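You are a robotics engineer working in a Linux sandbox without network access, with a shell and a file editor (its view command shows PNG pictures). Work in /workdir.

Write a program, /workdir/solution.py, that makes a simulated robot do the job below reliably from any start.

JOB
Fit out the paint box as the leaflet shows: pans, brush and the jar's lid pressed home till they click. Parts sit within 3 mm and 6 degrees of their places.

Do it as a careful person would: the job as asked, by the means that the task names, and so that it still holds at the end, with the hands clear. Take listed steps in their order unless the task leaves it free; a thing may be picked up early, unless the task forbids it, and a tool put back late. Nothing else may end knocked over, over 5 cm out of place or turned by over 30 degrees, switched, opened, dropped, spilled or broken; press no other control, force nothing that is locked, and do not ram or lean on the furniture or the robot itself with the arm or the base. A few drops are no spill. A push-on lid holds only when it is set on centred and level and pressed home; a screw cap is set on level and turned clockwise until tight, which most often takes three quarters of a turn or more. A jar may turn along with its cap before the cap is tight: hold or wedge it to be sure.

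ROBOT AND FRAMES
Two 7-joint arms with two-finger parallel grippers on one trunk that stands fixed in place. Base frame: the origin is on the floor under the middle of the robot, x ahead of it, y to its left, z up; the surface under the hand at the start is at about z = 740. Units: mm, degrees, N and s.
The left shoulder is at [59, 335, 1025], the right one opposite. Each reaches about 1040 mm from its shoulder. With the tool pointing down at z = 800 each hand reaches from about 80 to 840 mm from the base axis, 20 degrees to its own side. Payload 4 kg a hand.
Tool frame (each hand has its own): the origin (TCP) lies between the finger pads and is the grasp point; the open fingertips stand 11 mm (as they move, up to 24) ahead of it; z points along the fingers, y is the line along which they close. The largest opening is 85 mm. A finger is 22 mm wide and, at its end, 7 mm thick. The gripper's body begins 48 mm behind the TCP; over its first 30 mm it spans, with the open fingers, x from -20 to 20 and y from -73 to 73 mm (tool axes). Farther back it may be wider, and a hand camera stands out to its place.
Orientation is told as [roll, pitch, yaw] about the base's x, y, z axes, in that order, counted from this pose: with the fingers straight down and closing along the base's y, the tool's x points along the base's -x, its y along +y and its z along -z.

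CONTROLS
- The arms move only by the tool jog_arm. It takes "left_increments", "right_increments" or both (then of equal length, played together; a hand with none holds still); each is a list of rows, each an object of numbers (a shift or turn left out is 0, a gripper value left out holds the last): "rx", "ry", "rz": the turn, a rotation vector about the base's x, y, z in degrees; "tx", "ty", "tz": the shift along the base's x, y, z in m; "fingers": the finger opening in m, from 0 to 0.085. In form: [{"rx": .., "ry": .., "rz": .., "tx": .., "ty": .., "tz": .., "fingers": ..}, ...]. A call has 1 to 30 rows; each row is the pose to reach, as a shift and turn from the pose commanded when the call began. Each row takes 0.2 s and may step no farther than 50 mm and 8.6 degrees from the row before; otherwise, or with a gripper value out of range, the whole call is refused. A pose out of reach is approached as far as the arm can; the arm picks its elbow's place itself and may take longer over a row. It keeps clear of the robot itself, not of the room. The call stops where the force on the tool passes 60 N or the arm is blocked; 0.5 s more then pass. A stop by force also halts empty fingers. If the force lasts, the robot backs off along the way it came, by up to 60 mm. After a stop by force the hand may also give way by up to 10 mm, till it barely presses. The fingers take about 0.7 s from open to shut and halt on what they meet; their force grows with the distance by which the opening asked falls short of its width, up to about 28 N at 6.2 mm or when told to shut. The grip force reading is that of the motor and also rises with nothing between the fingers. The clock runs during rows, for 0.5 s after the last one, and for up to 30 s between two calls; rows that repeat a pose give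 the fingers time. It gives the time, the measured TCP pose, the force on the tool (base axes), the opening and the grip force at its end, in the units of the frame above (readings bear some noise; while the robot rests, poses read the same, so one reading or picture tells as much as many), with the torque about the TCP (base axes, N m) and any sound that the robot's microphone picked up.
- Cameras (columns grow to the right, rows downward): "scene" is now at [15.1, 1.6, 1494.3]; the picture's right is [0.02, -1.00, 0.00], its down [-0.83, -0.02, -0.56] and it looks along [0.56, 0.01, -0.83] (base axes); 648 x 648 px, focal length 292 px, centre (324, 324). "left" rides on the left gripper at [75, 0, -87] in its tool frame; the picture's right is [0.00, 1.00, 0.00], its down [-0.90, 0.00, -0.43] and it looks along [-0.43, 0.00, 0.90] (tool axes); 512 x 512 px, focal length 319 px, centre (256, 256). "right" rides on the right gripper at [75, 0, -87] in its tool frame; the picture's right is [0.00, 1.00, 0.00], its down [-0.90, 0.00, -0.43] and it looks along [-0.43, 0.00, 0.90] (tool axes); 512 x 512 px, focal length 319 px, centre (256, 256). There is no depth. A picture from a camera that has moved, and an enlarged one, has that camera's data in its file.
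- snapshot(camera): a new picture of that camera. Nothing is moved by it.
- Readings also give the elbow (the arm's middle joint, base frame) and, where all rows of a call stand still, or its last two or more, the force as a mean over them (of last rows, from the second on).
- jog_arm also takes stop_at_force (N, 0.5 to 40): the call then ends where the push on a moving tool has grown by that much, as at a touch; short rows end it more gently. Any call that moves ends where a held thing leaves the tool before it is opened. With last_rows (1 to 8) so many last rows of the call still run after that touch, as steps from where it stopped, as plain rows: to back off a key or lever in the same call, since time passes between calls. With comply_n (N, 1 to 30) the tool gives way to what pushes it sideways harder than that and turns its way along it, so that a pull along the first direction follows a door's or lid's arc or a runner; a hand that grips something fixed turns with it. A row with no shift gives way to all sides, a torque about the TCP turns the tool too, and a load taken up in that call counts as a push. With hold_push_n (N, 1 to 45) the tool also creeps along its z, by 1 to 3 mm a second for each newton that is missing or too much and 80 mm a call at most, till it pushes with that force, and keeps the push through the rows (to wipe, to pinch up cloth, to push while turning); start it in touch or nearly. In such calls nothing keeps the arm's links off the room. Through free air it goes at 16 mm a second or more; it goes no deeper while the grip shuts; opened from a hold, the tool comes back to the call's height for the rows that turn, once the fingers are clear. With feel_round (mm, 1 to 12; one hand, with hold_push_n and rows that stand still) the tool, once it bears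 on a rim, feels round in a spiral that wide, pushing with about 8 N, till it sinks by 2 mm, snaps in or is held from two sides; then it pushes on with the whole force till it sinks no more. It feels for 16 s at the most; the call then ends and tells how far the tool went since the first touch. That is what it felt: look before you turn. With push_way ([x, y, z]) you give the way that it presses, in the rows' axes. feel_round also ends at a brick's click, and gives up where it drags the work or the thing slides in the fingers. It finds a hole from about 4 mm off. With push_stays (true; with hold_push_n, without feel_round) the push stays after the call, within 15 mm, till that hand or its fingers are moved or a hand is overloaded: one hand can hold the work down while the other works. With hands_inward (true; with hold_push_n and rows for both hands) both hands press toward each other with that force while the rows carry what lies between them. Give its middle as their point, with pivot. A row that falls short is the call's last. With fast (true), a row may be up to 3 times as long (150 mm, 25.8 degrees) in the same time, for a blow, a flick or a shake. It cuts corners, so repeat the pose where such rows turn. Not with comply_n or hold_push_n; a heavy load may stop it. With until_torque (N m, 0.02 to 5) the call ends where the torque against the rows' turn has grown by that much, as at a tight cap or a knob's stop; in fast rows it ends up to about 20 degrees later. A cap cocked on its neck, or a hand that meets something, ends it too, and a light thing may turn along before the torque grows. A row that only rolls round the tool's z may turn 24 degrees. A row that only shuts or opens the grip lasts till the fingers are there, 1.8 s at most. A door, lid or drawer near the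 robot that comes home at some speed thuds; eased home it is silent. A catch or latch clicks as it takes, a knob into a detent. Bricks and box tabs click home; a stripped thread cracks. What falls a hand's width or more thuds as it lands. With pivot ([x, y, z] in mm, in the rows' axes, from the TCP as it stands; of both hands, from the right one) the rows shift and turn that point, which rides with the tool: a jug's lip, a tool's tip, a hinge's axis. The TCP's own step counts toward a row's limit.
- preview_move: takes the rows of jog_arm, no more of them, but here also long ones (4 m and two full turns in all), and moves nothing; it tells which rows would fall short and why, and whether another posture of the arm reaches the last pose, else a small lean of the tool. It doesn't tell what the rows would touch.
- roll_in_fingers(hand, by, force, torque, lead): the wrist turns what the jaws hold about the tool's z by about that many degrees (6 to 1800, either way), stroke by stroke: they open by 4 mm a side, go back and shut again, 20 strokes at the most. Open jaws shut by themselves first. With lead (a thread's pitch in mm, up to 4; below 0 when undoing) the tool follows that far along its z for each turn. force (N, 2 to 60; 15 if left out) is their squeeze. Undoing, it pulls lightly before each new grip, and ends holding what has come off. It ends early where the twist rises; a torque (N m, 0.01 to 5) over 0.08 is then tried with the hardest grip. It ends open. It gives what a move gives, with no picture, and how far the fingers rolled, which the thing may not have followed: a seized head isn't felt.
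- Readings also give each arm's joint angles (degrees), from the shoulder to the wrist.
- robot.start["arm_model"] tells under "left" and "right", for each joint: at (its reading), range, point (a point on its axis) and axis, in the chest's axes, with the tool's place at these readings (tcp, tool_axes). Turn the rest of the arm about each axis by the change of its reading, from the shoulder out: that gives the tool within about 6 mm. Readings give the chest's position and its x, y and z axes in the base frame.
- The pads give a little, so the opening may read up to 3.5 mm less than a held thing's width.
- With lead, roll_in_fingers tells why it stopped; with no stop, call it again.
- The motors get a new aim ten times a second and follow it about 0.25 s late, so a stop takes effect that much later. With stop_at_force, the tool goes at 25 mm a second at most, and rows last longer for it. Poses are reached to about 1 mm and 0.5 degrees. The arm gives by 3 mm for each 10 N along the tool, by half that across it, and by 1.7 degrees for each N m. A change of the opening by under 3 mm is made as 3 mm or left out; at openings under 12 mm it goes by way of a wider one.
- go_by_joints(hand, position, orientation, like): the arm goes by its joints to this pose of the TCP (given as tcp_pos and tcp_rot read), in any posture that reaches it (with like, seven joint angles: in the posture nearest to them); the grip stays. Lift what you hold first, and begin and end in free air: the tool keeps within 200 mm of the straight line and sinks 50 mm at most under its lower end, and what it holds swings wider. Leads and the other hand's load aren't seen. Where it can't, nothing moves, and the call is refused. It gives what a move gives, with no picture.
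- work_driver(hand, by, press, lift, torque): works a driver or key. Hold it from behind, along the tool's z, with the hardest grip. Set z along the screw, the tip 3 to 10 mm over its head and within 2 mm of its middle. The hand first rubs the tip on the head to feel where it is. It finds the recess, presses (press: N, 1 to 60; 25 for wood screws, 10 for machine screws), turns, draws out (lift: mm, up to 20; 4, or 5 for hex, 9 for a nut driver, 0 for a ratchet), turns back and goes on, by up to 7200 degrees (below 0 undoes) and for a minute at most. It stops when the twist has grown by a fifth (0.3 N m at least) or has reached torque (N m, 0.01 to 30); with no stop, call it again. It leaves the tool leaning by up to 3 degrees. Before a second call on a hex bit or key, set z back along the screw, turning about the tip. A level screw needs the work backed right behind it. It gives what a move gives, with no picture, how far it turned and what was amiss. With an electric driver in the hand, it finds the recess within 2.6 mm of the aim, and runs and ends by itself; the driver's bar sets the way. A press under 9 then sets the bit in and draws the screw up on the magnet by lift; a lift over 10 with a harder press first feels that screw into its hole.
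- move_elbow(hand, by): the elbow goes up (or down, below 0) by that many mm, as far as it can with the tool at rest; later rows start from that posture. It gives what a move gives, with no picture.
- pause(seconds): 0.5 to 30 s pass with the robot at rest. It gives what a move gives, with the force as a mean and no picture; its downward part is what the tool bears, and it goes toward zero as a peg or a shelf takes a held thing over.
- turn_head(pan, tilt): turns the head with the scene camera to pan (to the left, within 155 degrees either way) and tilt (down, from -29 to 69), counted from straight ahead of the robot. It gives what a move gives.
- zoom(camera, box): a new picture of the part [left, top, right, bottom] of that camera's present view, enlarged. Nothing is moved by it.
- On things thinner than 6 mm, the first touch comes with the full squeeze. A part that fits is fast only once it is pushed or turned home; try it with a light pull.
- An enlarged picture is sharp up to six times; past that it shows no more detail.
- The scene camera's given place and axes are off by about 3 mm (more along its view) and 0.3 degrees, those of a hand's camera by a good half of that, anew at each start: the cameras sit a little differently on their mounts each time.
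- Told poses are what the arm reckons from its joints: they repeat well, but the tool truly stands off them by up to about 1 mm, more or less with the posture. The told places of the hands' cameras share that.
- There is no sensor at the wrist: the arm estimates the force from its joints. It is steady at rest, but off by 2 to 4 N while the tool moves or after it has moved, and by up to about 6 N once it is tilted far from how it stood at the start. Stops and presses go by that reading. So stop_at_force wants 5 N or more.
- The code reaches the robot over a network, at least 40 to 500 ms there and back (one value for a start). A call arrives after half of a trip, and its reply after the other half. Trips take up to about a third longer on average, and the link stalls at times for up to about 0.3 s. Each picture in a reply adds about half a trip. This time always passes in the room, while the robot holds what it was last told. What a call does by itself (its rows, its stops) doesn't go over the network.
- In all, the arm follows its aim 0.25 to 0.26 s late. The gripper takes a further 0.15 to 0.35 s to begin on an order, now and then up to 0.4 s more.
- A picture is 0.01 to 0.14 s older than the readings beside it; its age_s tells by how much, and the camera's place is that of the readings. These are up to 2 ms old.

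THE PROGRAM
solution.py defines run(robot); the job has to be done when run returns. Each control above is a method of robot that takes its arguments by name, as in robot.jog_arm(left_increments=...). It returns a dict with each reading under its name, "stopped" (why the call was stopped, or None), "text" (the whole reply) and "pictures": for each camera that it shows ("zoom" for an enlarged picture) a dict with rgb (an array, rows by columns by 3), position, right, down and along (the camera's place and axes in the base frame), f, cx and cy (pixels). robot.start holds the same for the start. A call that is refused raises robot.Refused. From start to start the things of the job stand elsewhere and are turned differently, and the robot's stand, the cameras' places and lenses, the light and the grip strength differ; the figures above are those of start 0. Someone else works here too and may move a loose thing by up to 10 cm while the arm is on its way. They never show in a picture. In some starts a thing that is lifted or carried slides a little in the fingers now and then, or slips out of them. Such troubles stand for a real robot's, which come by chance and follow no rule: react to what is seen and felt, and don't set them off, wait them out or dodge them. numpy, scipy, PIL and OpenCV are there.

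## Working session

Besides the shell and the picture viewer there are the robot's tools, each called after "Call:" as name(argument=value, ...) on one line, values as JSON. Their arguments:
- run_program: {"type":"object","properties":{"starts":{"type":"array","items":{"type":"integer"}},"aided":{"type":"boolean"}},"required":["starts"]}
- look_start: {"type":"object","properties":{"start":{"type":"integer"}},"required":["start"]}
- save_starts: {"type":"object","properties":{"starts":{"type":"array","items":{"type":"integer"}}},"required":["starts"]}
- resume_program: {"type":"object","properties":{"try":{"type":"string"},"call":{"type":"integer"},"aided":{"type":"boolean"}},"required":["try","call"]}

Start 0 reads:
t: 0.0
left_tcp_pos: [492.9, 228.5, 998.3]
left_tcp_rot: [0.0, 0.0, 0.0]
left_force: [0.0, 0.0, 0.0]
left_moment: [0.0, 0.0, 0.0]
left_opening: 85.2
left_grasp_force: 0.0
left_joint angles: [-16.0, 27.2, -44.4, 88.4, 19.6, 72.4, 148.8]
left_elbow: [239.0, 388.9, 1401.1]
right_tcp_pos: [440.3, -132.4, 1051.9]
right_tcp_rot: [0.0, 0.0, 0.1]
right_force: [0.0, 0.0, 0.0]
right_moment: [0.0, 0.0, 0.0]
right_opening: 85.2
right_grasp_force: 0.1
right_joint angles: [1.2, 20.8, -37.6, 84.5, 12.7, 79.1, 140.7]
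right_elbow: [206.1, -333.9, 1419.9]
chest position: [-0.1, -0.0, 1024.8]
chest axes: [[1.0, 0.0004, 0.0], [-0.0004, 1.0, 0.0], [0.0, 0.0, 1.0]]
head pan, tilt: [1.3, 55.9]
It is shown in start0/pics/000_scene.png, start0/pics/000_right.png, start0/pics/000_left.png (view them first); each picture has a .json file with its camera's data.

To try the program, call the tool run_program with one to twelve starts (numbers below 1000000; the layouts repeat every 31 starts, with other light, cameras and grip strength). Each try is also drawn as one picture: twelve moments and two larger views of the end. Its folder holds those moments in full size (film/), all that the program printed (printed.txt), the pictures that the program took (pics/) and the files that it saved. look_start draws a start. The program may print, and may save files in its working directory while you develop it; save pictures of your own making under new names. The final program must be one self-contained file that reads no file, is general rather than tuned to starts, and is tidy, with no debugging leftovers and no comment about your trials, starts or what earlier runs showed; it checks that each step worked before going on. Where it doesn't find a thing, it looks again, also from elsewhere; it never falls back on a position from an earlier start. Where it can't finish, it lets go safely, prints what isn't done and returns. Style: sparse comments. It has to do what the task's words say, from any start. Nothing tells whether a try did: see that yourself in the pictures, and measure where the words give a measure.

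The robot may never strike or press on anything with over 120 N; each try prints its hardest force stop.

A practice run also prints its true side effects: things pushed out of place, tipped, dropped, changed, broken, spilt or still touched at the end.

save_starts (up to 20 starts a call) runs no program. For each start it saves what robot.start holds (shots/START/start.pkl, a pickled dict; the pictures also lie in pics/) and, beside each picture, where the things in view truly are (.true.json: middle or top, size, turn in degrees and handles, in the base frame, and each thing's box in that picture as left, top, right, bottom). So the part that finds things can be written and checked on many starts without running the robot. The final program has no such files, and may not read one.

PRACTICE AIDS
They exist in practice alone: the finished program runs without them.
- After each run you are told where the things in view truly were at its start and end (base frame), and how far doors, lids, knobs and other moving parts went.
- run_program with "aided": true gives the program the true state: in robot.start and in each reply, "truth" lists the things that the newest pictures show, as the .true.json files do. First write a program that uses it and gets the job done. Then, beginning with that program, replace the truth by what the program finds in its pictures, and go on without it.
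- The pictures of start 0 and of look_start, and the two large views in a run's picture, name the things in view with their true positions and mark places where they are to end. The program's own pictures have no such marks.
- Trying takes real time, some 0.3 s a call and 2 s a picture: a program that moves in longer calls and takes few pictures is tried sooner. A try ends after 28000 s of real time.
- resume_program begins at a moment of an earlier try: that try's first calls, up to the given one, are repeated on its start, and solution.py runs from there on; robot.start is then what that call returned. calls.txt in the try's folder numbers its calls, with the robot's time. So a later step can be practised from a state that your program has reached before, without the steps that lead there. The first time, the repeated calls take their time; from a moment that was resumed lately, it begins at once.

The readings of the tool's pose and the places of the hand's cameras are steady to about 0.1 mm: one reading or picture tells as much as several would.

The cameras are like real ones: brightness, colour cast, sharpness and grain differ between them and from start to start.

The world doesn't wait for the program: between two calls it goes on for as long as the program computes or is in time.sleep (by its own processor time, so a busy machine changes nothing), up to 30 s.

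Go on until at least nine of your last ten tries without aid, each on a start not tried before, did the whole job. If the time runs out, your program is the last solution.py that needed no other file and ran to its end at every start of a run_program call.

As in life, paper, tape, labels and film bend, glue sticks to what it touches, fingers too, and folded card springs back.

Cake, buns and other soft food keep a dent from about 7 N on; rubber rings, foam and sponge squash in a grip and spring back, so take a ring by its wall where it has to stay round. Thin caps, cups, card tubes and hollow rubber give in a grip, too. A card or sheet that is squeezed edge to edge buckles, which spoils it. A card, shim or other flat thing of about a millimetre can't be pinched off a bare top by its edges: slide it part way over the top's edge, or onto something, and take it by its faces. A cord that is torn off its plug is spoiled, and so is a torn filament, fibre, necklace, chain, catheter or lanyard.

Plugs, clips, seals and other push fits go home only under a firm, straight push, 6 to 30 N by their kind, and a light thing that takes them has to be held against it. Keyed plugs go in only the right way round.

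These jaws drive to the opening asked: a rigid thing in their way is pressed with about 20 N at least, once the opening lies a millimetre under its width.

```bash
cd /workdir; ls -laR . | head -50; cat start0/pics/*.json; nproc; free -g; python3 -V
```

```text
.:
total 16
drwxr-xr-x  4 agent agent 4096 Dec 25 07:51 .
drwxr-xr-x 22 root  root  4096 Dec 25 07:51 ..
drwxr-xr-x  2 agent agent 4096 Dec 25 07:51 pics
drwxr-xr-x  3 agent agent 4096 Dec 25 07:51 start0

./pics:
total 8
drwxr-xr-x 2 agent agent 4096 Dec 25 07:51 .
drwxr-xr-x 4 agent agent 4096 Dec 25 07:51 ..

./start0:
total 12
drwxr-xr-x 3 agent agent 4096 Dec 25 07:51 .
drwxr-xr-x 4 agent agent 4096 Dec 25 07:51 ..
drwxr-xr-x 2 agent agent 4096 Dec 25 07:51 pics

./start0/pics:
total 1164
drwxr-xr-x 2 agent agent   4096 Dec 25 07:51 .
drwxr-xr-x 3 agent agent   4096 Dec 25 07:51 ..
-rw-r--r-- 1 agent agent    192 Jan  1  1970 000_left.json
-rw-r--r-- 1 agent agent 314719 Jan  1  1970 000_left.png
-rw-r--r-- 1 agent agent    196 Jan  1  1970 000_right.json
-rw-r--r-- 1 agent agent 321354 Jan  1  1970 000_right.png
-rw-r--r-- 1 agent agent    191 Jan  1  1970 000_scene.json
-rw-r--r-- 1 agent agent 532455 Jan  1  1970 000_scene.png
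{"position": [418.1, 228.2, 1085.6], "right": [-0.0004, 1.0, -0.001], "down": [0.9025, 0.0008, 0.4308], "along": [0.4308, -0.0007, -0.9025], "f": 318.7, "cx": 256.0, "cy": 256.0, "age_s": 0.1}{"position": [365.1, -132.5, 1139.7], "right": [-0.0008, 1.0, -0.0015], "down": [0.9027, 0.0015, 0.4302], "along": [0.4302, -0.0011, -0.9027], "f": 318.7, "cx": 256.0, "cy": 256.0, "age_s": 0.097}{"position": [15.1, 1.6, 1494.3], "right": [0.0227, -0.9997, 0.0], "down": [-0.8279, -0.0188, -0.5605], "along": [0.5604, 0.0127, -0.8281], "f": 292.0, "cx": 324.0, "cy": 324.0, "age_s": 0.1}2
               total        used        free      shared  buff/cache   available
Mem:               3           0           3           0           0           3
Swap:              0           0           0
Python 3.13.15
```

View /workdir/start0/pics/000_scene.png

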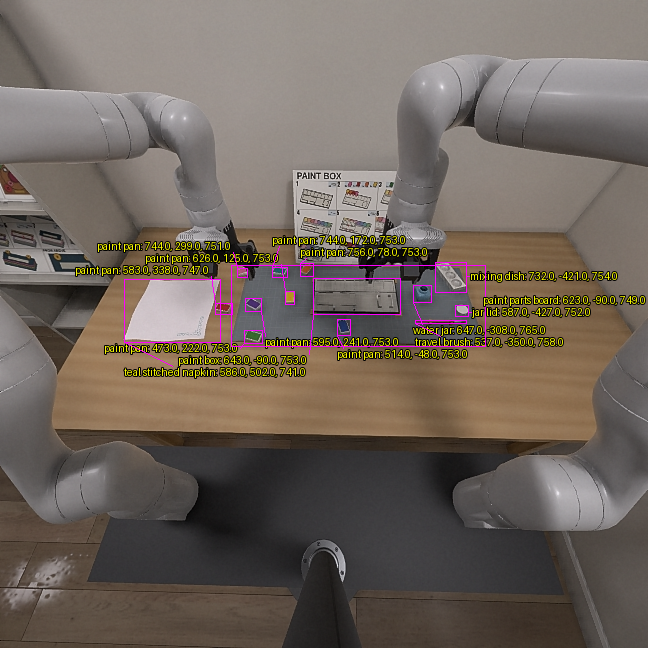

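View /workdir/start0/pics/000_right.png

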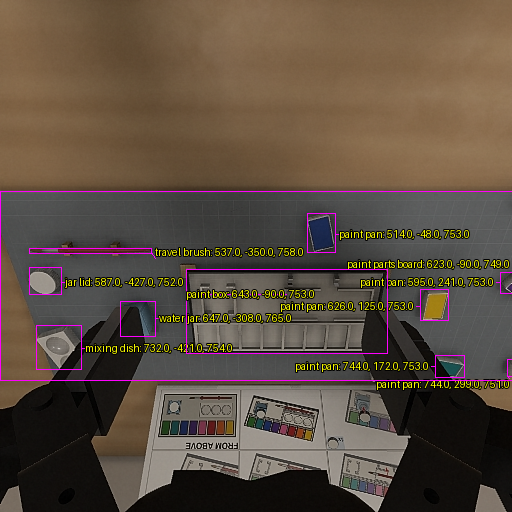

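View /workdir/start0/pics/000_left.png

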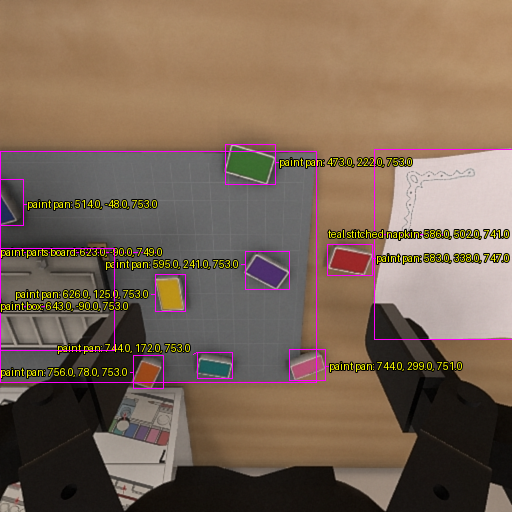

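Call:
save_starts(starts=[0,1,2,3,4,5,6,7,8,9,10,11,12,13,14,15])

```text
shots/0: start.pkl, pics/000_scene.true.json, pics/000_right.true.json, pics/000_left.true.json
shots/1: start.pkl, pics/000_scene.true.json, pics/000_right.true.json, pics/000_left.true.json
shots/2: start.pkl, pics/000_scene.true.json, pics/000_right.true.json, pics/000_left.true.json
shots/3: start.pkl, pics/000_scene.true.json, pics/000_right.true.json, pics/000_left.true.json
shots/4: start.pkl, pics/000_scene.true.json, pics/000_right.true.json, pics/000_left.true.json
shots/5: start.pkl, pics/000_scene.true.json, pics/000_right.true.json, pics/000_left.true.json
shots/6: start.pkl, pics/000_scene.true.json, pics/000_right.true.json, pics/000_left.true.json
shots/7: start.pkl, pics/000_scene.true.json, pics/000_right.true.json, pics/000_left.true.json
shots/8: start.pkl, pics/000_scene.true.json, pics/000_right.true.json, pics/000_left.true.json
shots/9: start.pkl, pics/000_scene.true.json, pics/000_right.true.json, pics/000_left.true.json
shots/10: start.pkl, pics/000_scene.true.json, pics/000_right.true.json, pics/000_left.true.json
shots/11: start.pkl, pics/000_scene.true.json, pics/000_right.true.json, pics/000_left.true.json
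shots/12: start.pkl, pics/000_scene.true.json, pics/000_right.true.json, pics/000_left.true.json
shots/13: start.pkl, pics/000_scene.true.json, pics/000_right.true.json, pics/000_left.true.json
shots/14: start.pkl, pics/000_scene.true.json, pics/000_right.true.json, pics/000_left.true.json
shots/15: start.pkl, pics/000_scene.true.json, pics/000_right.true.json, pics/000_left.true.json
```

Call:
look_start(start=1)

```text
t: 0.0
left_tcp_pos: [463.5, 284.6, 1035.7]
left_tcp_rot: [0.0, -0.1, 0.1]
left_force: [0.0, 0.0, 0.0]
left_moment: [0.0, 0.0, 0.0]
left_opening: 85.1
left_grasp_force: 0.0
left_joint angles: [-37.1, 26.4, -65.1, 90.5, 24.4, 78.6, 149.3]
left_elbow: [199.9, 447.0, 1404.0]
right_tcp_pos: [426.7, -171.1, 1079.5]
right_tcp_rot: [0.1, -0.1, 0.0]
right_force: [0.0, 0.0, 0.0]
right_moment: [0.0, 0.0, 0.0]
right_opening: 85.1
right_grasp_force: 0.0
right_joint angles: [-11.8, 17.7, -47.9, 85.4, 13.1, 82.6, 143.5]
right_elbow: [179.0, -362.0, 1426.9]
chest position: [0.0, -0.1, 1024.7]
chest axes: [[1.0, 0.0004, 0.0], [-0.0004, 1.0, 0.0], [0.0, 0.0, 1.0]]
head pan, tilt: [0.2, 62.8]
pictures: runs/002_start1/pics/000_scene.png, runs/002_start1/pics/000_right.png, runs/002_start1/pics/000_left.png
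```

```bash
cd /workdir; cat shots/0/pics/000_scene.true.json; echo; ls shots/0/pics; python3 -c "
import pickle
d=pickle.load(open('shots/0/start.pkl','rb'))
for k,v in d.items():
    if k=='pictures':
        for c,p in v.items(): print(c,{a:(b if a!='rgb' else b.shape) for a,b in p.items()})
    else: print(k,repr(v))
"
```

```text
{"time_s": 0.0, "things": [{"name": "mixing dish", "centre": [732.0, -421.0, 754.0], "size": [120.0, 48.0, 16.0], "yaw": 19.0, "tilt": 0, "foot_top_z": [746.0, 762.0], "box": [435, 262, 466, 292]}, {"name": "water jar", "centre": [647.0, -308.0, 765.0], "size": [42.0, 42.0, 39.0], "yaw": -80.0, "tilt": 0, "foot_top_z": [746.0, 785.0], "box": [413, 285, 431, 302]}, {"name": "paint pan", "centre": [626.0, 125.0, 753.0], "size": [28.0, 45.0, 14.0], "yaw": -87.0, "tilt": 0, "foot_top_z": [746.0, 760.0], "box": [285, 291, 294, 304]}, {"name": "paint pan", "centre": [756.0, 78.0, 753.0], "size": [28.0, 45.0, 14.0], "yaw": 64.0, "tilt": 0, "foot_top_z": [746.0, 760.0], "box": [300, 263, 313, 276]}, {"name": "paint pan", "centre": [583.0, 338.0, 747.0], "size": [28.0, 45.0, 14.0], "yaw": 168.0, "tilt": 0, "foot_top_z": [740.0, 754.0], "box": [215, 303, 232, 314]}, {"name": "paint pan", "centre": [744.0, 299.0, 751.0], "size": [28.0, 45.0, 14.0], "yaw": -164.0, "tilt": 11, "foot_top_z": [740.0, 763.0], "box": [237, 268, 247, 277]}, {"name": "paint pan", "centre": [595.0, 241.0, 753.0], "size": [28.0, 45.0, 14.0], "yaw": 149.0, "tilt": 0, "foot_top_z": [746.0, 760.0], "box": [245, 298, 261, 311]}, {"name": "paint pan", "centre": [514.0, -48.0, 753.0], "size": [28.0, 45.0, 14.0], "yaw": -75.0, "tilt": 0, "foot_top_z": [746.0, 760.0], "box": [337, 319, 350, 335]}, {"name": "paint pan", "centre": [744.0, 172.0, 753.0], "size": [28.0, 45.0, 14.0], "yaw":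 -12.0, "tilt": 0, "foot_top_z": [746.0, 760.0], "box": [272, 267, 287, 277]}, {"name": "paint pan", "centre": [473.0, 222.0, 753.0], "size": [28.0, 45.0, 14.0], "yaw": -16.0, "tilt": 0, "foot_top_z": [746.0, 760.0], "box": [244, 330, 262, 343]}, {"name": "jar lid", "centre": [587.0, -427.0, 752.0], "size": [36.0, 36.0, 13.0], "yaw": 31.0, "tilt": 0, "foot_top_z": [746.0, 759.0], "box": [455, 305, 468, 316]}, {"name": "travel brush", "centre": [537.0, -350.0, 758.0], "size": [160.0, 7.0, 7.0], "yaw": -90.0, "tilt": 15, "foot_top_z": [754.0, 763.0], "box": [415, 320, 466, 323]}, {"name": "paint parts board", "centre": [623.0, -90.0, 749.0], "size": [760.0, 320.0, 18.0], "yaw": -90.0, "tilt": 0, "foot_top_z": [740.0, 758.0], "box": [231, 265, 485, 346]}, {"name": "paint box", "centre": [643.0, -90.0, 753.0], "size": [276.0, 144.0, 14.0], "yaw": -90.0, "tilt": 0, "foot_top_z": [746.0, 760.0], "box": [313, 278, 400, 314]}, {"name": "teal stitched napkin", "centre": [586.0, 502.0, 741.0], "corners": [[462.0, 618.0, 741.0], [471.0, 374.0, 743.0], [718.0, 381.0, 741.0], [709.0, 625.0, 742.0]], "top_z": 743.0, "own_corners": [[718.0, 381.0, 741.0], [709.0, 625.0, 742.0], [462.0, 618.0, 741.0], [471.0, 374.0, 743.0]], "lies_open": 1.0, "box": [124, 279, 220, 342]}]}
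000_left.json
000_left.png
000_left.true.json
000_right.json
000_right.png
000_right.true.json
000_scene.json
000_scene.png
000_scene.true.json
stopped None
text 't: 0.0\nleft_tcp_pos: [492.9, 228.5, 998.3]\nleft_tcp_rot: [0.0, 0.0, 0.0]\nleft_force: [0.0, 0.0, 0.0]\nleft_moment: [0.0, 0.0, 0.0]\nleft_opening: 85.2\nleft_grasp_force: 0.0\nleft_joint angles: [-16.0, 27.2, -44.4, 88.4, 19.6, 72.4, 148.8]\nleft_elbow: [239.0, 388.9, 1401.1]\nright_tcp_pos: [440.3, -132.4, 1051.9]\nright_tcp_rot: [0.0, 0.0, 0.1]\nright_force: [0.0, 0.0, 0.0]\nright_moment: [0.0, 0.0, 0.0]\nright_opening: 85.2\nright_grasp_force: 0.1\nright_joint angles: [1.2, 20.8, -37.6, 84.5, 12.7, 79.1, 140.7]\nright_elbow: [206.1, -333.9, 1419.9]\nchest position: [-0.1, -0.0, 1024.8]\nchest axes: [[1.0, 0.0004, 0.0], [-0.0004, 1.0, 0.0], [0.0, 0.0, 1.0]]\nhead pan, tilt: [1.3, 55.9]'
t 0.0
left_tcp_pos [492.9, 228.5, 998.3]
left_tcp_rot [0.0, 0.0, 0.0]
left_force [0.0, 0.0, 0.0]
left_moment [0.0, 0.0, 0.0]
left_opening 85.2
left_grasp_force 0.0
left_joint angles [-16.0, 27.2, -44.4, 88.4, 19.6, 72.4, 148.8]
left_elbow [239.0, 388.9, 1401.1]
right_tcp_pos [440.3, -132.4, 1051.9]
right_tcp_rot [0.0, 0.0, 0.1]
right_force [0.0, 0.0, 0.0]
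right_moment [0.0, 0.0, 0.0]
right_opening 85.2
right_grasp_force 0.1
right_joint angles [1.2, 20.8, -37.6, 84.5, 12.7, 79.1, 140.7]
right_elbow [206.1, -333.9, 1419.9]
chest position [-0.1, -0.0, 1024.8]
chest axes [[1.0, 0.0004, 0.0], [-0.0004, 1.0, 0.0], [0.0, 0.0, 1.0]]
head pan, tilt [1.3, 55.9]
scene {'position': array([  15.1,    1.6, 1494.3]), 'right': array([ 0.0227, -0.9997,  0.    ]), 'down': array([-0.8279, -0.0188, -0.5605]), 'along': array([ 0.5604,  0.0127, -0.8281]), 'f': 292.0, 'cx': 324.0, 'cy': 324.0, 'age_s': 0.1, 'rgb': (648, 648, 3)}
right {'position': array([ 365.1, -132.5, 1139.7]), 'right': array([-8.0e-04,  1.0e+00, -1.5e-03]), 'down': array([0.9027, 0.0015, 0.4302]), 'along': array([ 0.4302, -0.0011, -0.9027]), 'f': 318.7, 'cx': 256.0, 'cy': 256.0, 'age_s': 0.097, 'rgb': (512, 512, 3)}
left {'position': array([ 418.1,  228.2, 1085.6]), 'right': array([-4.e-04,  1.e+00, -1.e-03]), 'down': array([9.025e-01, 8.000e-04, 4.308e-01]), 'along': array([ 4.308e-01, -7.000e-04, -9.025e-01]), 'f': 318.7, 'cx': 256.0, 'cy': 256.0, 'age_s': 0.1, 'rgb': (512, 512, 3)}
arm_model {'left': {'at': [-16.04, 27.24, -44.37, 88.43, 19.64, 72.37, 148.85], 'range': [[-175.0, 175.0], [-126.0, 126.0], [-175.0, 175.0], [2.0, 145.0], [-175.0, 175.0], [-117.0, 117.0], [-175.0, 175.0]], 'point': [[60.0, 330.0, -128.4], [58.5, 335.2, 0.0], [149.3, 367.9, 187.0], [239.3, 389.0, 376.1], [406.8, 280.8, 315.1], [493.1, 228.4, 283.0], [493.1, 228.3, 115.5]], 'axis': [[0.0, 0.0, -1.0], [-0.2763, 0.9611, 0.0], [0.44, 0.1265, 0.8891], [0.4001, 0.8587, -0.3201], [0.8157, -0.4929, -0.3027], [0.5172, 0.8558, 0.0002], [0.0002, 0.0001, -1.0]], 'slides': [False, False, False, False, False, False, False], 'tcp': [493.1, 228.3, -26.5], 'tool_axes': [[-1.0, -0.0001, -0.0002], [-0.0001, 1.0,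 0.0001], [0.0002, 0.0001, -1.0]]}, 'right': {'at': [1.2, 20.76, -37.56, 84.48, 12.72, 79.08, 140.66], 'range': [[-175.0, 175.0], [-126.0, 126.0], [-175.0, 175.0], [2.0, 145.0], [-175.0, 175.0], [-117.0, 117.0], [-175.0, 175.0]], 'point': [[60.0, -330.0, -128.4], [60.1, -335.4, 0.0], [134.8, -340.2, 196.7], [205.6, -333.7, 394.8], [360.1, -198.9, 356.7], [440.4, -132.8, 336.6], [440.2, -132.7, 169.1]], 'axis': [[0.0, 0.0, 1.0], [-0.0209, 0.9998, 0.0], [-0.3543, -0.0074, -0.9351], [-0.5865, 0.7806, 0.2161], [-0.7591, -0.6228, 0.1896], [-0.6343, 0.7731, -0.0001], [0.0001, 0.0002, 1.0]], 'slides': [False, False, False, False, False, False, False], 'tcp': [440.2, -132.7, 27.1], 'tool_axes': [[-1.0, -0.0006, 0.0001], [-0.0006, 1.0, -0.0002], [-0.0001, -0.0002, -1.0]]}}
```

Call:
save_starts(starts=[16,17,18,19,20,21,22,23,24,25,26,27,28,29,30])

```text
shots/16: start.pkl, pics/000_scene.true.json, pics/000_right.true.json, pics/000_left.true.json
shots/17: start.pkl, pics/000_scene.true.json, pics/000_right.true.json, pics/000_left.true.json
shots/18: start.pkl, pics/000_scene.true.json, pics/000_right.true.json, pics/000_left.true.json
shots/19: start.pkl, pics/000_scene.true.json, pics/000_right.true.json, pics/000_left.true.json
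shots/20: start.pkl, pics/000_scene.true.json, pics/000_right.true.json, pics/000_left.true.json
shots/21: start.pkl, pics/000_scene.true.json, pics/000_right.true.json, pics/000_left.true.json
shots/22: start.pkl, pics/000_scene.true.json, pics/000_right.true.json, pics/000_left.true.json
shots/23: start.pkl, pics/000_scene.true.json, pics/000_right.true.json, pics/000_left.true.json
shots/24: start.pkl, pics/000_scene.true.json, pics/000_right.true.json, pics/000_left.true.json
shots/25: start.pkl, pics/000_scene.true.json, pics/000_right.true.json, pics/000_left.true.json
shots/26: start.pkl, pics/000_scene.true.json, pics/000_right.true.json, pics/000_left.true.json
shots/27: start.pkl, pics/000_scene.true.json, pics/000_right.true.json, pics/000_left.true.json
shots/28: start.pkl, pics/000_scene.true.json, pics/000_right.true.json, pics/000_left.true.json
shots/29: start.pkl, pics/000_scene.true.json, pics/000_right.true.json, pics/000_left.true.json
shots/30: start.pkl, pics/000_scene.true.json, pics/000_right.true.json, pics/000_left.true.json
```

View /workdir/runs/002_start1/pics/000_scene.png

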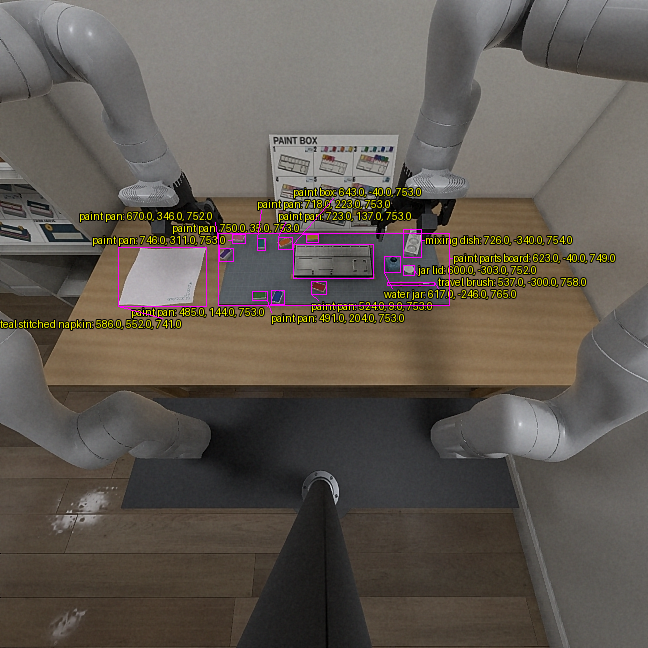

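```bash
cd /workdir; cat > tab.py <<'E'
import json,glob,pickle
for s in range(31):
    T={}
    for c in ['scene','left','right']:
        for t in json.load(open(f'shots/{s}/pics/000_{c}.true.json'))['things']:
            T[(t['name'],tuple(t['centre']))]=t
    d=pickle.load(open(f'shots/{s}/start.pkl','rb'))
    print('---',s,d['left_tcp_pos'],d['right_tcp_pos'],d['head pan, tilt'],d['pictures']['scene']['position'],d['pictures']['scene']['f'],d['pictures']['left']['f'])
    pans=[t for t in T.values() if t['name']=='paint pan']
    print('  pans',len(pans),' '.join(f"({t['centre'][0]:.0f},{t['centre'][1]:.0f},{t['centre'][2]:.0f},y{t['yaw']:.0f}"+(f",T{t['tilt']}" if t['tilt'] else '')+")" for t in pans), set(tuple(t['size']) for t in pans))
    print('  '+' | '.join(f"{t['name']} {[int(x) for x in t['centre']]} y{t.get('yaw')}"+(f" T{t['tilt']}" if t.get('tilt') else '') for t in sorted(T.values(),key=lambda t:t['name']) if t['name']!='paint pan'))
E
python3 tab.py
```

```text
--- 0 [492.9, 228.5, 998.3] [440.3, -132.4, 1051.9] [1.3, 55.9] [  15.1    1.6 1494.3] 292.0 318.7
  pans 8 (626,125,753,y-87) (756,78,753,y64) (583,338,747,y168) (744,299,751,y-164,T11) (595,241,753,y149) (514,-48,753,y-75) (744,172,753,y-12) (473,222,753,y-16) {(28.0, 45.0, 14.0)}
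  jar lid [587, -427, 752] y31.0 | mixing dish [732, -421, 754] y19.0 | paint box [643, -90, 753] y-90.0 | paint parts board [623, -90, 749] y-90.0 | teal stitched napkin [586, 502, 741] yNone | travel brush [537, -350, 758] y-90.0 T15 | water jar [647, -308, 765] y-80.0
--- 1 [463.5, 284.6, 1035.7] [426.7, -171.1, 1079.5] [0.2, 62.8] [7.4000e+00 2.0000e-01 1.4862e+03] 261.2 318.7
  pans 8 (750,35,753,y3) (723,137,753,y33) (524,9,753,y-24) (746,311,753,y171) (670,346,752,y50,T12) (485,144,753,y-105) (718,223,753,y-83) (491,204,753,y3) {(28.0, 45.0, 14.0)}
  jar lid [600, -303, 752] y-84.0 | mixing dish [726, -340, 754] y160.0 | paint box [643, -40, 753] y-90.0 | paint parts board [623, -40, 749] y-90.0 | teal stitched napkin [586, 552, 741] yNone | travel brush [537, -300, 758] y-90.0 T15 | water jar [617, -246, 765] y12.0
--- 2 [460.1, 289.1, 1045.0] [450.5, -91.4, 1057.0] [-3.6, 57.2] [  13.7   -4.3 1492.8] 277.3 318.7
  pans 8 (654,164,753,y178) (718,161,753,y-96) (489,385,747,y179) (718,285,753,y-90) (624,395,747,y46) (470,218,753,y73) (738,221,753,y134) (481,329,753,y81) {(28.0, 45.0, 14.0)}
  jar lid [674, -346, 752] y120.0 | mixing dish [760, -370, 754] y-87.0 | paint box [643, -40, 753] y-90.0 | paint parts board [623, -40, 749] y-90.0 | teal stitched napkin [586, 552, 741] yNone | travel brush [537, -300, 758] y-90.0 T15 | water jar [636, -255, 765] y-84.0
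--- 3 [465.5, 280.6, 1086.5] [454.3, -74.0, 1027.1] [11.4, 54.7] [  15.    14.3 1495.8] 259.0 318.7
  pans 8 (628,261,753,y-96) (756,204,753,y-85) (606,495,747,y-123) (736,445,752,y29,T12) (660,361,753,y16) (491,40,753,y-26) (746,332,753,y37) (493,269,753,y-110) {(28.0, 45.0, 14.0)}
  jar lid [651, -293, 752] y-126.0 | mixing dish [774, -232, 754] y45.0 | paint box [643, 60, 753] y-90.0 | paint parts board [623, 60, 749] y-90.0 | travel brush [537, -200, 758] y-90.0 T15 | water jar [667, -142, 765] y-98.0
--- 4 [485.2, 245.4, 1002.3] [527.8, -129.1, 1009.4] [7.6, 43.7] [  25.6   10.9 1510.8] 263.1 318.7
  pans 8 (628,261,753,y-96) (698,262,753,y18) (576,312,753,y-116) (755,401,753,y-115) (475,306,753,y-135) (477,381,753,y23) (752,288,753,y-157) (507,99,753,y170) {(28.0, 45.0, 14.0)}
  jar lid [632, -309, 752] y63.0 | mixing dish [728, -286, 754] y-59.0 | paint box [643, 60, 753] y-90.0 | paint box leaflet [901, 21, 873] y-90.0 | paint parts board [623, 60, 749] y-90.0 | travel brush [537, -200, 758] y-90.0 T15 | water jar [645, -150, 765] y19.0
--- 5 [415.6, 196.1, 1078.7] [506.9, -195.2, 1022.6] [-0.3, 41.5] [ 2.8000e+01 -4.0000e-01  1.5139e+03] 301.6 318.7
  pans 8 (651,133,753,y82) (757,12,753,y30) (693,338,753,y43) (718,285,753,y-90) (572,391,747,y-138) (488,37,753,y-93) (776,210,753,y160) (506,146,753,y-166) {(28.0, 45.0, 14.0)}
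  jar lid [610, -270, 752] y-67.0 | mixing dish [728, -362, 754] y22.0 | paint box [643, -40, 753] y-90.0 | paint box leaflet [896, -72, 873] y-89.0 | paint parts board [623, -40, 749] y-90.0 | travel brush [537, -300, 758] y-90.0 T15 | water jar [756, -138, 765] y-167.0
--- 6 [417.5, 192.7, 1081.4] [490.3, -234.6, 1035.6] [1.0, 50.2] [2.0800e+01 1.3000e+00 1.5017e+03] 317.9 318.7
  pans 8 (616,148,753,y-74) (760,65,753,y165) (708,192,753,y81) (794,255,751,y38,T10) (687,354,751,y-115,T10) (526,102,753,y-135) (782,356,751,y-143,T18) (476,12,753,y-77) {(28.0, 45.0, 14.0)}
  jar lid [595, -344, 752] y93.0 | mixing dish [785, -346, 754] y118.0 T7 | paint box [643, -40, 753] y-90.0 | paint parts board [623, -40, 749] y-90.0 | travel brush [537, -300, 758] y-90.0 T15 | water jar [611, -242, 765] y-20.0
--- 7 [503.9, 372.9, 1060.2] [454.2, -70.7, 1051.5] [6.2, 49.6] [  20.9    8.4 1502.4] 285.7 318.7
  pans 8 (710,254,753,y163) (806,156,753,y-78) (515,346,753,y-49) (769,362,753,y-143) (714,452,751,y-22,T10) (656,450,751,y-101,T14) (838,384,752,y-143,T13) (544,199,753,y116) {(28.0, 45.0, 14.0)}
  jar lid [632, -293, 752] y140.0 | mixing dish [775, -270, 754] y-110.0 | paint box [693, 60, 753] y-90.0 | paint parts board [673, 60, 749] y-90.0 | teal stitched napkin [636, 652, 741] yNone | travel brush [587, -200, 758] y-90.0 T15 | water jar [702, -140, 765] y125.0
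--- 8 [458.7, 292.6, 1070.9] [526.7, -129.9, 998.1] [-1.9, 55.5] [  15.5   -2.3 1494.8] 279.1 318.7
  pans 8 (755,189,753,y157) (759,85,753,y147) (538,-43,753,y-6) (724,373,753,y83) (467,167,753,y41) (578,316,753,y-157) (756,303,753,y57) (465,264,753,y-52) {(28.0, 45.0, 14.0)}
  jar lid [588, -363, 752] y69.0 | mixing dish [732, -215, 754] y89.0 | paint box [643, 10, 753] y-90.0 | paint box leaflet [900, 19, 873] y-91.0 | paint parts board [623, 10, 749] y-90.0 | travel brush [537, -250, 758] y-90.0 T15 | water jar [643, -198, 765] y166.0
--- 9 [463.5, 283.6, 1082.5] [451.4, -88.1, 1064.9] [3.2, 48.1] [  22.6    4.4 1504.5] 266.5 318.7
  pans 8 (672,269,753,y-102) (733,256,753,y94) (586,455,751,y134,T9) (797,368,751,y80,T10) (485,325,753,y-147) (527,161,753,y-43) (774,448,752,y135,T11) (519,89,753,y15) {(28.0, 45.0, 14.0)}
  jar lid [699, -289, 752] y-81.0 | mixing dish [797, -249, 753] y132.0 T5 | paint box [643, 60, 753] y-90.0 | paint parts board [623, 60, 749] y-90.0 | travel brush [537, -200, 758] y-90.0 T15 | water jar [619, -120, 765] y104.0
--- 10 [462.4, 285.9, 1073.8] [448.1, -104.3, 1059.1] [-1.1, 58.0] [ 1.2900e+01 -1.4000e+00  1.4917e+03] 326.8 318.7
  pans 8 (628,161,753,y-96) (688,171,753,y-6) (475,351,751,y-138,T10) (743,348,751,y59,T12) (661,303,753,y75) (498,278,753,y-15) (788,211,752,y-119,T12) (607,382,747,y74) {(28.0, 45.0, 14.0)}
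  jar lid [617, -364, 752] y31.0 | mixing dish [799, -329, 753] y9.0 T4 | paint box [643, -40, 753] y-90.0 | paint parts board [623, -40, 749] y-90.0 | teal stitched napkin [586, 552, 741] yNone | travel brush [537, -300, 758] y-90.0 T15 | water jar [698, -237, 765] y43.0
--- 11 [497.1, 218.7, 986.2] [434.8, -146.6, 1054.7] [-7.1, 46.9] [  23.2   -9.9 1506.3] 249.1 318.7
  pans 8 (650,174,753,y-1) (746,174,753,y-96) (468,86,753,y-152) (759,292,753,y151) (654,236,753,y-25) (484,310,753,y87) (718,223,753,y-83) (586,359,750,y72,T14) {(28.0, 45.0, 14.0)}
  jar lid [652, -329, 752] y115.0 | mixing dish [709, -397, 754] y1.0 | paint box [643, -40, 753] y-90.0 | paint parts board [623, -40, 749] y-90.0 | teal stitched napkin [586, 552, 741] yNone | travel brush [537, -300, 758] y-90.0 T15 | water jar [628, -243, 765] y115.0
--- 12 [473.8, 266.8, 1006.8] [424.5, -176.1, 1068.0] [5.7, 51.4] [  19.3    7.5 1500. ] 250.3 318.7
  pans 8 (691,152,753,y22) (747,104,753,y12) (705,398,747,y-115) (755,323,753,y92) (607,317,753,y127) (689,217,753,y-53) (750,200,753,y-154) (546,133,753,y66) {(28.0, 45.0, 14.0)}
  jar lid [682, -398, 752] y76.0 | mixing dish [718, -295, 754] y-94.0 | paint box [643, -40, 753] y-90.0 | paint parts board [623, -40, 749] y-90.0 | teal stitched napkin [586, 552, 741] yNone | travel brush [537, -300, 758] y-90.0 T15 | water jar [628, -255, 765] y-80.0
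--- 13 [436.8, 145.4, 1080.5] [484.2, -247.1, 1004.7] [-10.4, 47.2] [  22.2  -14.4 1505.8] 264.1 318.7
  pans 8 (612,60,753,y-113) (756,4,753,y39) (484,137,753,y154) (782,114,753,y160) (471,242,753,y170,T15) (468,-44,753,y111) (752,242,753,y66,T17) (688,226,753,y-3) {(28.0, 45.0, 14.0)}
  jar lid [624, -474, 752] y-94.0 | mixing dish [697, -466, 754] y79.0 | paint box [643, -140, 753] y-90.0 | paint parts board [623, -140, 749] y-90.0 | travel brush [537, -400, 758] y-90.0 T15 | water jar [632, -327, 765] y-63.0
--- 14 [408.2, 211.6, 1084.2] [500.9, -211.1, 1041.3] [-0.1, 51.9] [ 1.9200e+01 -2.0000e-01  1.4994e+03] 305.1 318.7
  pans 8 (646,156,753,y-80) (756,71,753,y32) (465,150,753,y-54) (741,354,751,y63,T10) (560,234,753,y118) (657,247,753,y-57) (776,266,753,y-88) (638,354,751,y-176,T10) {(28.0, 45.0, 14.0)}
  jar lid [592, -361, 752] y-162.0 | mixing dish [730, -367, 754] y129.0 | paint box [643, -40, 753] y-90.0 | paint parts board [623, -40, 749] y-90.0 | travel brush [537, -300, 758] y-90.0 T15 | water jar [628, -255, 765] y-80.0
--- 15 [472.2, 268.7, 1065.2] [447.1, -106.0, 1051.2] [9.7, 40.8] [  27.3   14.2 1515. ] 251.0 318.7
  pans 8 (751,155,753,y165) (707,267,753,y30) (492,307,753,y-24) (793,322,751,y-103,T10) (508,392,753,y-157) (531,119,753,y-22) (764,456,751,y13,T9) (555,265,753,y30) {(28.0, 45.0, 14.0)}
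  jar lid [661, -313, 752] y-148.0 | mixing dish [769, -296, 754] y101.0 | paint box [643, 60, 753] y-90.0 | paint parts board [623, 60, 749] y-90.0 | travel brush [537, -200, 758] y-90.0 T15 | water jar [730, -134, 765] y-98.0
--- 16 [460.9, 287.3, 1085.6] [534.7, -98.2, 1024.4] [3.5, 46.6] [  23.8    4.8 1506.5] 267.6 318.7
  pans 8 (628,261,753,y-96) (693,258,753,y-120) (600,455,751,y-16,T9) (749,348,753,y2) (522,107,753,y163) (495,257,753,y112) (774,410,753,y-160) (601,373,753,y6) {(28.0, 45.0, 14.0)}
  jar lid [587, -296, 752] y157.0 | mixing dish [727, -277, 754] y-178.0 | paint box [643, 60, 753] y-90.0 | paint box leaflet [893, 60, 873] y-90.0 | paint parts board [623, 60, 749] y-90.0 | travel brush [537, -200, 758] y-90.0 T15 | water jar [622, -137, 765] y-161.0
--- 17 [496.8, 383.1, 1023.9] [535.1, -95.6, 1000.4] [8.0, 58.5] [  11.7    9.5 1491.1] 284.3 318.7
  pans 8 (742,242,753,y127) (755,105,753,y173) (497,281,753,y-84) (793,385,751,y-7,T15) (495,490,747,y10) (495,56,753,y-9) (739,317,753,y93) (601,353,753,y110) {(28.0, 45.0, 14.0)}
  jar lid [578, -280, 752] y156.0 | mixing dish [754, -259, 754] y-134.0 | paint box [643, 60, 753] y-90.0 | paint box leaflet [893, 60, 873] y-90.0 | paint parts board [623, 60, 749] y-90.0 | teal stitched napkin [586, 652, 741] yNone | travel brush [537, -200, 758] y-90.0 T15 | water jar [651, -118, 765] y-71.0
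--- 18 [427.6, 335.6, 1084.9] [373.3, -44.0, 1053.6] [4.2, 42.4] [  27.1    6.1 1512.5] 295.3 318.7
  pans 8 (628,261,753,y-96) (738,245,753,y-146) (672,453,751,y-169,T10) (789,433,752,y33,T13) (539,454,750,y102,T12) (550,261,753,y8) (791,332,752,y52,T11) (477,173,753,y175) {(28.0, 45.0, 14.0)}
  jar lid [666, -311, 752] y157.0 | mixing dish [775, -273, 754] y96.0 | paint box [643, 60, 753] y-90.0 | paint parts board [623, 60, 749] y-90.0 | travel brush [537, -200, 758] y-90.0 T15 | water jar [617, -132, 765] y144.0
--- 19 [473.9, 266.1, 1035.5] [450.3, -91.8, 1072.4] [4.8, 44.5] [  25.4    6.8 1509.5] 336.7 318.7
  pans 8 (657,255,753,y-78) (756,222,753,y-47) (699,329,753,y93) (722,432,753,y-103) (483,414,753,y-8) (576,252,753,y85) (799,309,751,y80,T9) (465,217,753,y-101) {(28.0, 45.0, 14.0)}
  jar lid [611, -310, 752] y166.0 | mixing dish [764, -276, 754] y-90.0 | paint box [643, 60, 753] y-90.0 | paint parts board [623, 60, 749] y-90.0 | travel brush [537, -200, 758] y-90.0 T15 | water jar [629, -115, 765] y10.0
--- 20 [421.1, 184.3, 1064.8] [526.8, -134.0, 979.8] [1.2, 41.2] [  28.2    1.8 1514.4] 280.3 318.7
  pans 8 (753,9,753,y-51) (759,138,753,y18) (494,203,753,y-56) (789,227,752,y-162,T15) (626,319,753,y157) (704,349,751,y-92,T17) (718,223,753,y-83) (533,96,753,y-77) {(28.0, 45.0, 14.0)}
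  jar lid [686, -381, 752] y-179.0 | mixing dish [743, -307, 754] y167.0 | paint box [643, -40, 753] y-90.0 | paint box leaflet [893, -40, 873] y-90.0 | paint parts board [623, -40, 749] y-90.0 | travel brush [537, -300, 758] y-90.0 T15 | water jar [752, -184, 765] y95.0
--- 21 [543.8, 299.7, 1019.5] [450.1, -94.3, 1041.2] [9.3, 52.5] [  17.6   12.1 1498.6] 242.6 318.7
  pans 8 (634,245,753,y43) (765,167,753,y-168) (524,169,753,y-42) (790,352,752,y-101,T12) (502,233,753,y121) (486,453,751,y110,T11) (768,434,753,y55) (541,365,753,y84) {(28.0, 45.0, 14.0)}
  jar lid [644, -302, 752] y-97.0 | mixing dish [798, -250, 752] y76.0 T7 | paint box [643, 60, 753] y-90.0 | paint parts board [623, 60, 749] y-90.0 | travel brush [537, -200, 758] y-90.0 T15 | water jar [614, -119, 765] y-11.0
--- 22 [519.9, 157.8, 981.0] [467.3, -277.8, 1074.7] [-1.1, 53.2] [ 1.7800e+01 -1.4000e+00  1.4977e+03] 243.5 318.7
  pans 8 (742,97,753,y-79) (756,-23,753,y103) (504,183,753,y121) (769,248,753,y14) (556,282,753,y90) (677,335,747,y143) (739,179,753,y31) (505,-7,753,y71) {(28.0, 45.0, 14.0)}
  jar lid [702, -447, 752] y-7.0 | mixing dish [645, -370, 754] y-3.0 | paint box [643, -90, 753] y-90.0 | paint parts board [623, -90, 749] y-90.0 | teal stitched napkin [586, 502, 741] yNone | travel brush [537, -350, 758] y-90.0 T15 | water jar [758, -126, 765] y-2.0
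--- 23 [506.6, 196.2, 1039.7] [418.3, -190.8, 1090.2] [2.9, 61.4] [   9.     3.4 1487.8] 246.8 318.7
  pans 8 (761,89,753,y89) (744,148,753,y-19) (519,-40,753,y110) (794,332,751,y70,T10) (675,347,752,y-151,T11) (592,348,752,y-7,T12) (785,263,753,y-98,T15) (531,64,753,y158) {(28.0, 45.0, 14.0)}
  jar lid [650, -322, 752] y116.0 | mixing dish [736, -298, 754] y-115.0 | paint box [643, -40, 753] y-90.0 | paint parts board [623, -40, 749] y-90.0 | travel brush [537, -300, 758] y-90.0 T15 | water jar [618, -244, 765] y-57.0
--- 24 [490.4, 234.5, 1012.7] [525.1, -139.9, 1028.8] [0.1, 55.1] [1.6000e+01 2.0000e-01 1.4953e+03] 335.8 318.7
  pans 8 (628,161,753,y-96) (754,106,753,y-174) (604,371,747,y149) (787,229,752,y115,T12) (687,335,753,y18) (526,-25,753,y-150) (746,309,753,y167) (468,288,753,y17) {(28.0, 45.0, 14.0)}
  jar lid [600, -415, 752] y-68.0 | mixing dish [680, -365, 754] y-91.0 | paint box [643, -40, 753] y-90.0 | paint box leaflet [893, -40, 873] y-90.0 | paint parts board [623, -40, 749] y-90.0 | teal stitched napkin [586, 552, 741] yNone | travel brush [537, -300, 758] y-90.0 T15 | water jar [726, -247, 765] y-50.0
--- 25 [549.6, 422.8, 1030.7] [454.1, -75.4, 1036.1] [6.8, 39.3] [  28.9   10.1 1517.1] 252.5 318.7
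  pans 8 (674,198,753,y47) (768,211,753,y-96) (537,329,753,y-50) (773,360,753,y137) (533,444,747,y79) (690,422,747,y168) (850,341,750,y11,T14) (541,392,753,y115,T17) {(28.0, 45.0, 14.0)}
  jar lid [695, -317, 752] y-43.0 | mixing dish [768, -245, 754] y-94.0 | paint box [693, 10, 753] y-90.0 | paint parts board [673, 10, 749] y-90.0 | teal stitched napkin [636, 602, 741] yNone | travel brush [587, -250, 758] y-90.0 T15 | water jar [659, -205, 765] y-138.0
--- 26 [474.2, 345.7, 1007.1] [513.2, -178.6, 1027.4] [1.7, 40.2] [  28.8    2.6 1515.7] 318.9 318.7
  pans 8 (702,222,753,y70) (803,139,753,y-76) (580,125,753,y160) (814,404,751,y50,T9) (564,276,753,y126) (536,376,753,y14) (768,273,753,y-83) (660,347,753,y99) {(28.0, 45.0, 14.0)}
  jar lid [697, -384, 750] y-168.0 T11 | mixing dish [735, -297, 754] y13.0 | paint box [693, 10, 753] y-90.0 | paint parts board [673, 10, 749] y-90.0 | teal stitched napkin [636, 602, 741] yNone | travel brush [587, -250, 758] y-90.0 T15 | water jar [688, -175, 765] y-86.0
--- 27 [417.6, 193.2, 1088.5] [442.9, -123.3, 1053.7] [3.7, 52.8] [  18.2    4.9 1498.2] 329.6 318.7
  pans 7 (608,265,753,y159) (757,234,753,y115) (466,398,753,y-106) (506,293,753,y-22) (630,369,753,y-167) (749,322,753,y172) (494,99,753,y170) {(28.0, 45.0, 14.0)}
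  jar lid [618, -184, 752] y-165.0 | mixing dish [637, -330, 753] y-154.0 T6 | paint box [643, 60, 753] y-90.0 | paint parts board [623, 60, 749] y-90.0 | travel brush [537, -200, 758] y-90.0 T15 | water jar [722, -128, 765] y-116.0
--- 28 [478.0, 257.9, 1063.8] [525.0, -139.3, 1002.0] [6.5, 51.7] [  18.9    8.5 1499.6] 250.1 318.7
  pans 8 (628,261,753,y-96) (755,224,753,y82) (713,401,753,y99) (753,344,753,y-54) (621,340,753,y-178) (526,480,747,y151) (789,417,752,y-144,T13) (481,149,753,y9) {(28.0, 45.0, 14.0)}
  jar lid [684, -324, 751] y-93.0 T17 | mixing dish [589, -308, 754] y-87.0 | paint box [643, 60, 753] y-90.0 | paint box leaflet [896, 46, 873] y-91.0 | paint parts board [623, 60, 749] y-90.0 | travel brush [537, -200, 758] y-90.0 T15 | water jar [628, -155, 765] y-80.0
--- 29 [525.8, 245.0, 1018.5] [502.8, -206.4, 1053.0] [-0.2, 51.7] [ 1.9400e+01 -3.0000e-01  1.4997e+03] 251.2 318.7
  pans 8 (740,106,753,y100) (748,-22,753,y175) (580,302,751,y-37,T10) (772,175,753,y160) (554,218,753,y-1) (485,1,753,y66) (763,298,752,y61,T13) (493,190,753,y18) {(28.0, 45.0, 14.0)}
  jar lid [618, -421, 752] y75.0 | mixing dish [778, -345, 754] y175.0 | paint box [643, -90, 753] y-90.0 | paint parts board [623, -90, 749] y-90.0 | teal stitched napkin [586, 502, 741] yNone | travel brush [537, -350, 758] y-90.0 T15 | water jar [608, -295, 765] y-104.0
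--- 30 [523.7, 145.5, 1006.4] [478.3, -258.6, 1058.9] [-10.9, 45.9] [  23.2  -15.2 1507.6] 295.7 318.7
  pans 8 (628,111,753,y-96) (756,51,753,y-172) (670,342,747,y140) (744,279,753,y-47) (704,155,753,y-53) (529,120,753,y110) (779,195,753,y-38) (495,-65,753,y38) {(28.0, 45.0, 14.0)}
  jar lid [591, -411, 752] y118.0 | mixing dish [580, -526, 748] y9.0 | paint box [643, -90, 753] y-90.0 | paint parts board [623, -90, 749] y-90.0 | teal stitched napkin [586, 502, 741] yNone | travel brush [537, -350, 758] y-90.0 T15 | water jar [628, -305, 765] y-80.0
```

```bash
cd /workdir; mkdir -p v; python3 -c "
import pickle,numpy as np
from PIL import Image
for k in range(2):
    W=Image.new('RGB',(4*480,4*260))
    for i in range(16):
        s=k*16+i
        if s>30: break
        d=pickle.load(open(f'shots/{s}/start.pkl','rb'))
        p=d['pictures']['scene']
        v=np.array([650,0,760])-p['position']; y=p['cy']+p['f']*v@p['down']/(v@p['along'])
        im=Image.fromarray(p['rgb']).crop((84,int(y)-150,564,int(y)+110))
        W.paste(im,((i%4)*480,(i//4)*260))
    W.save(f'v/all{k}.png')
"
```

```text
(no output)
```

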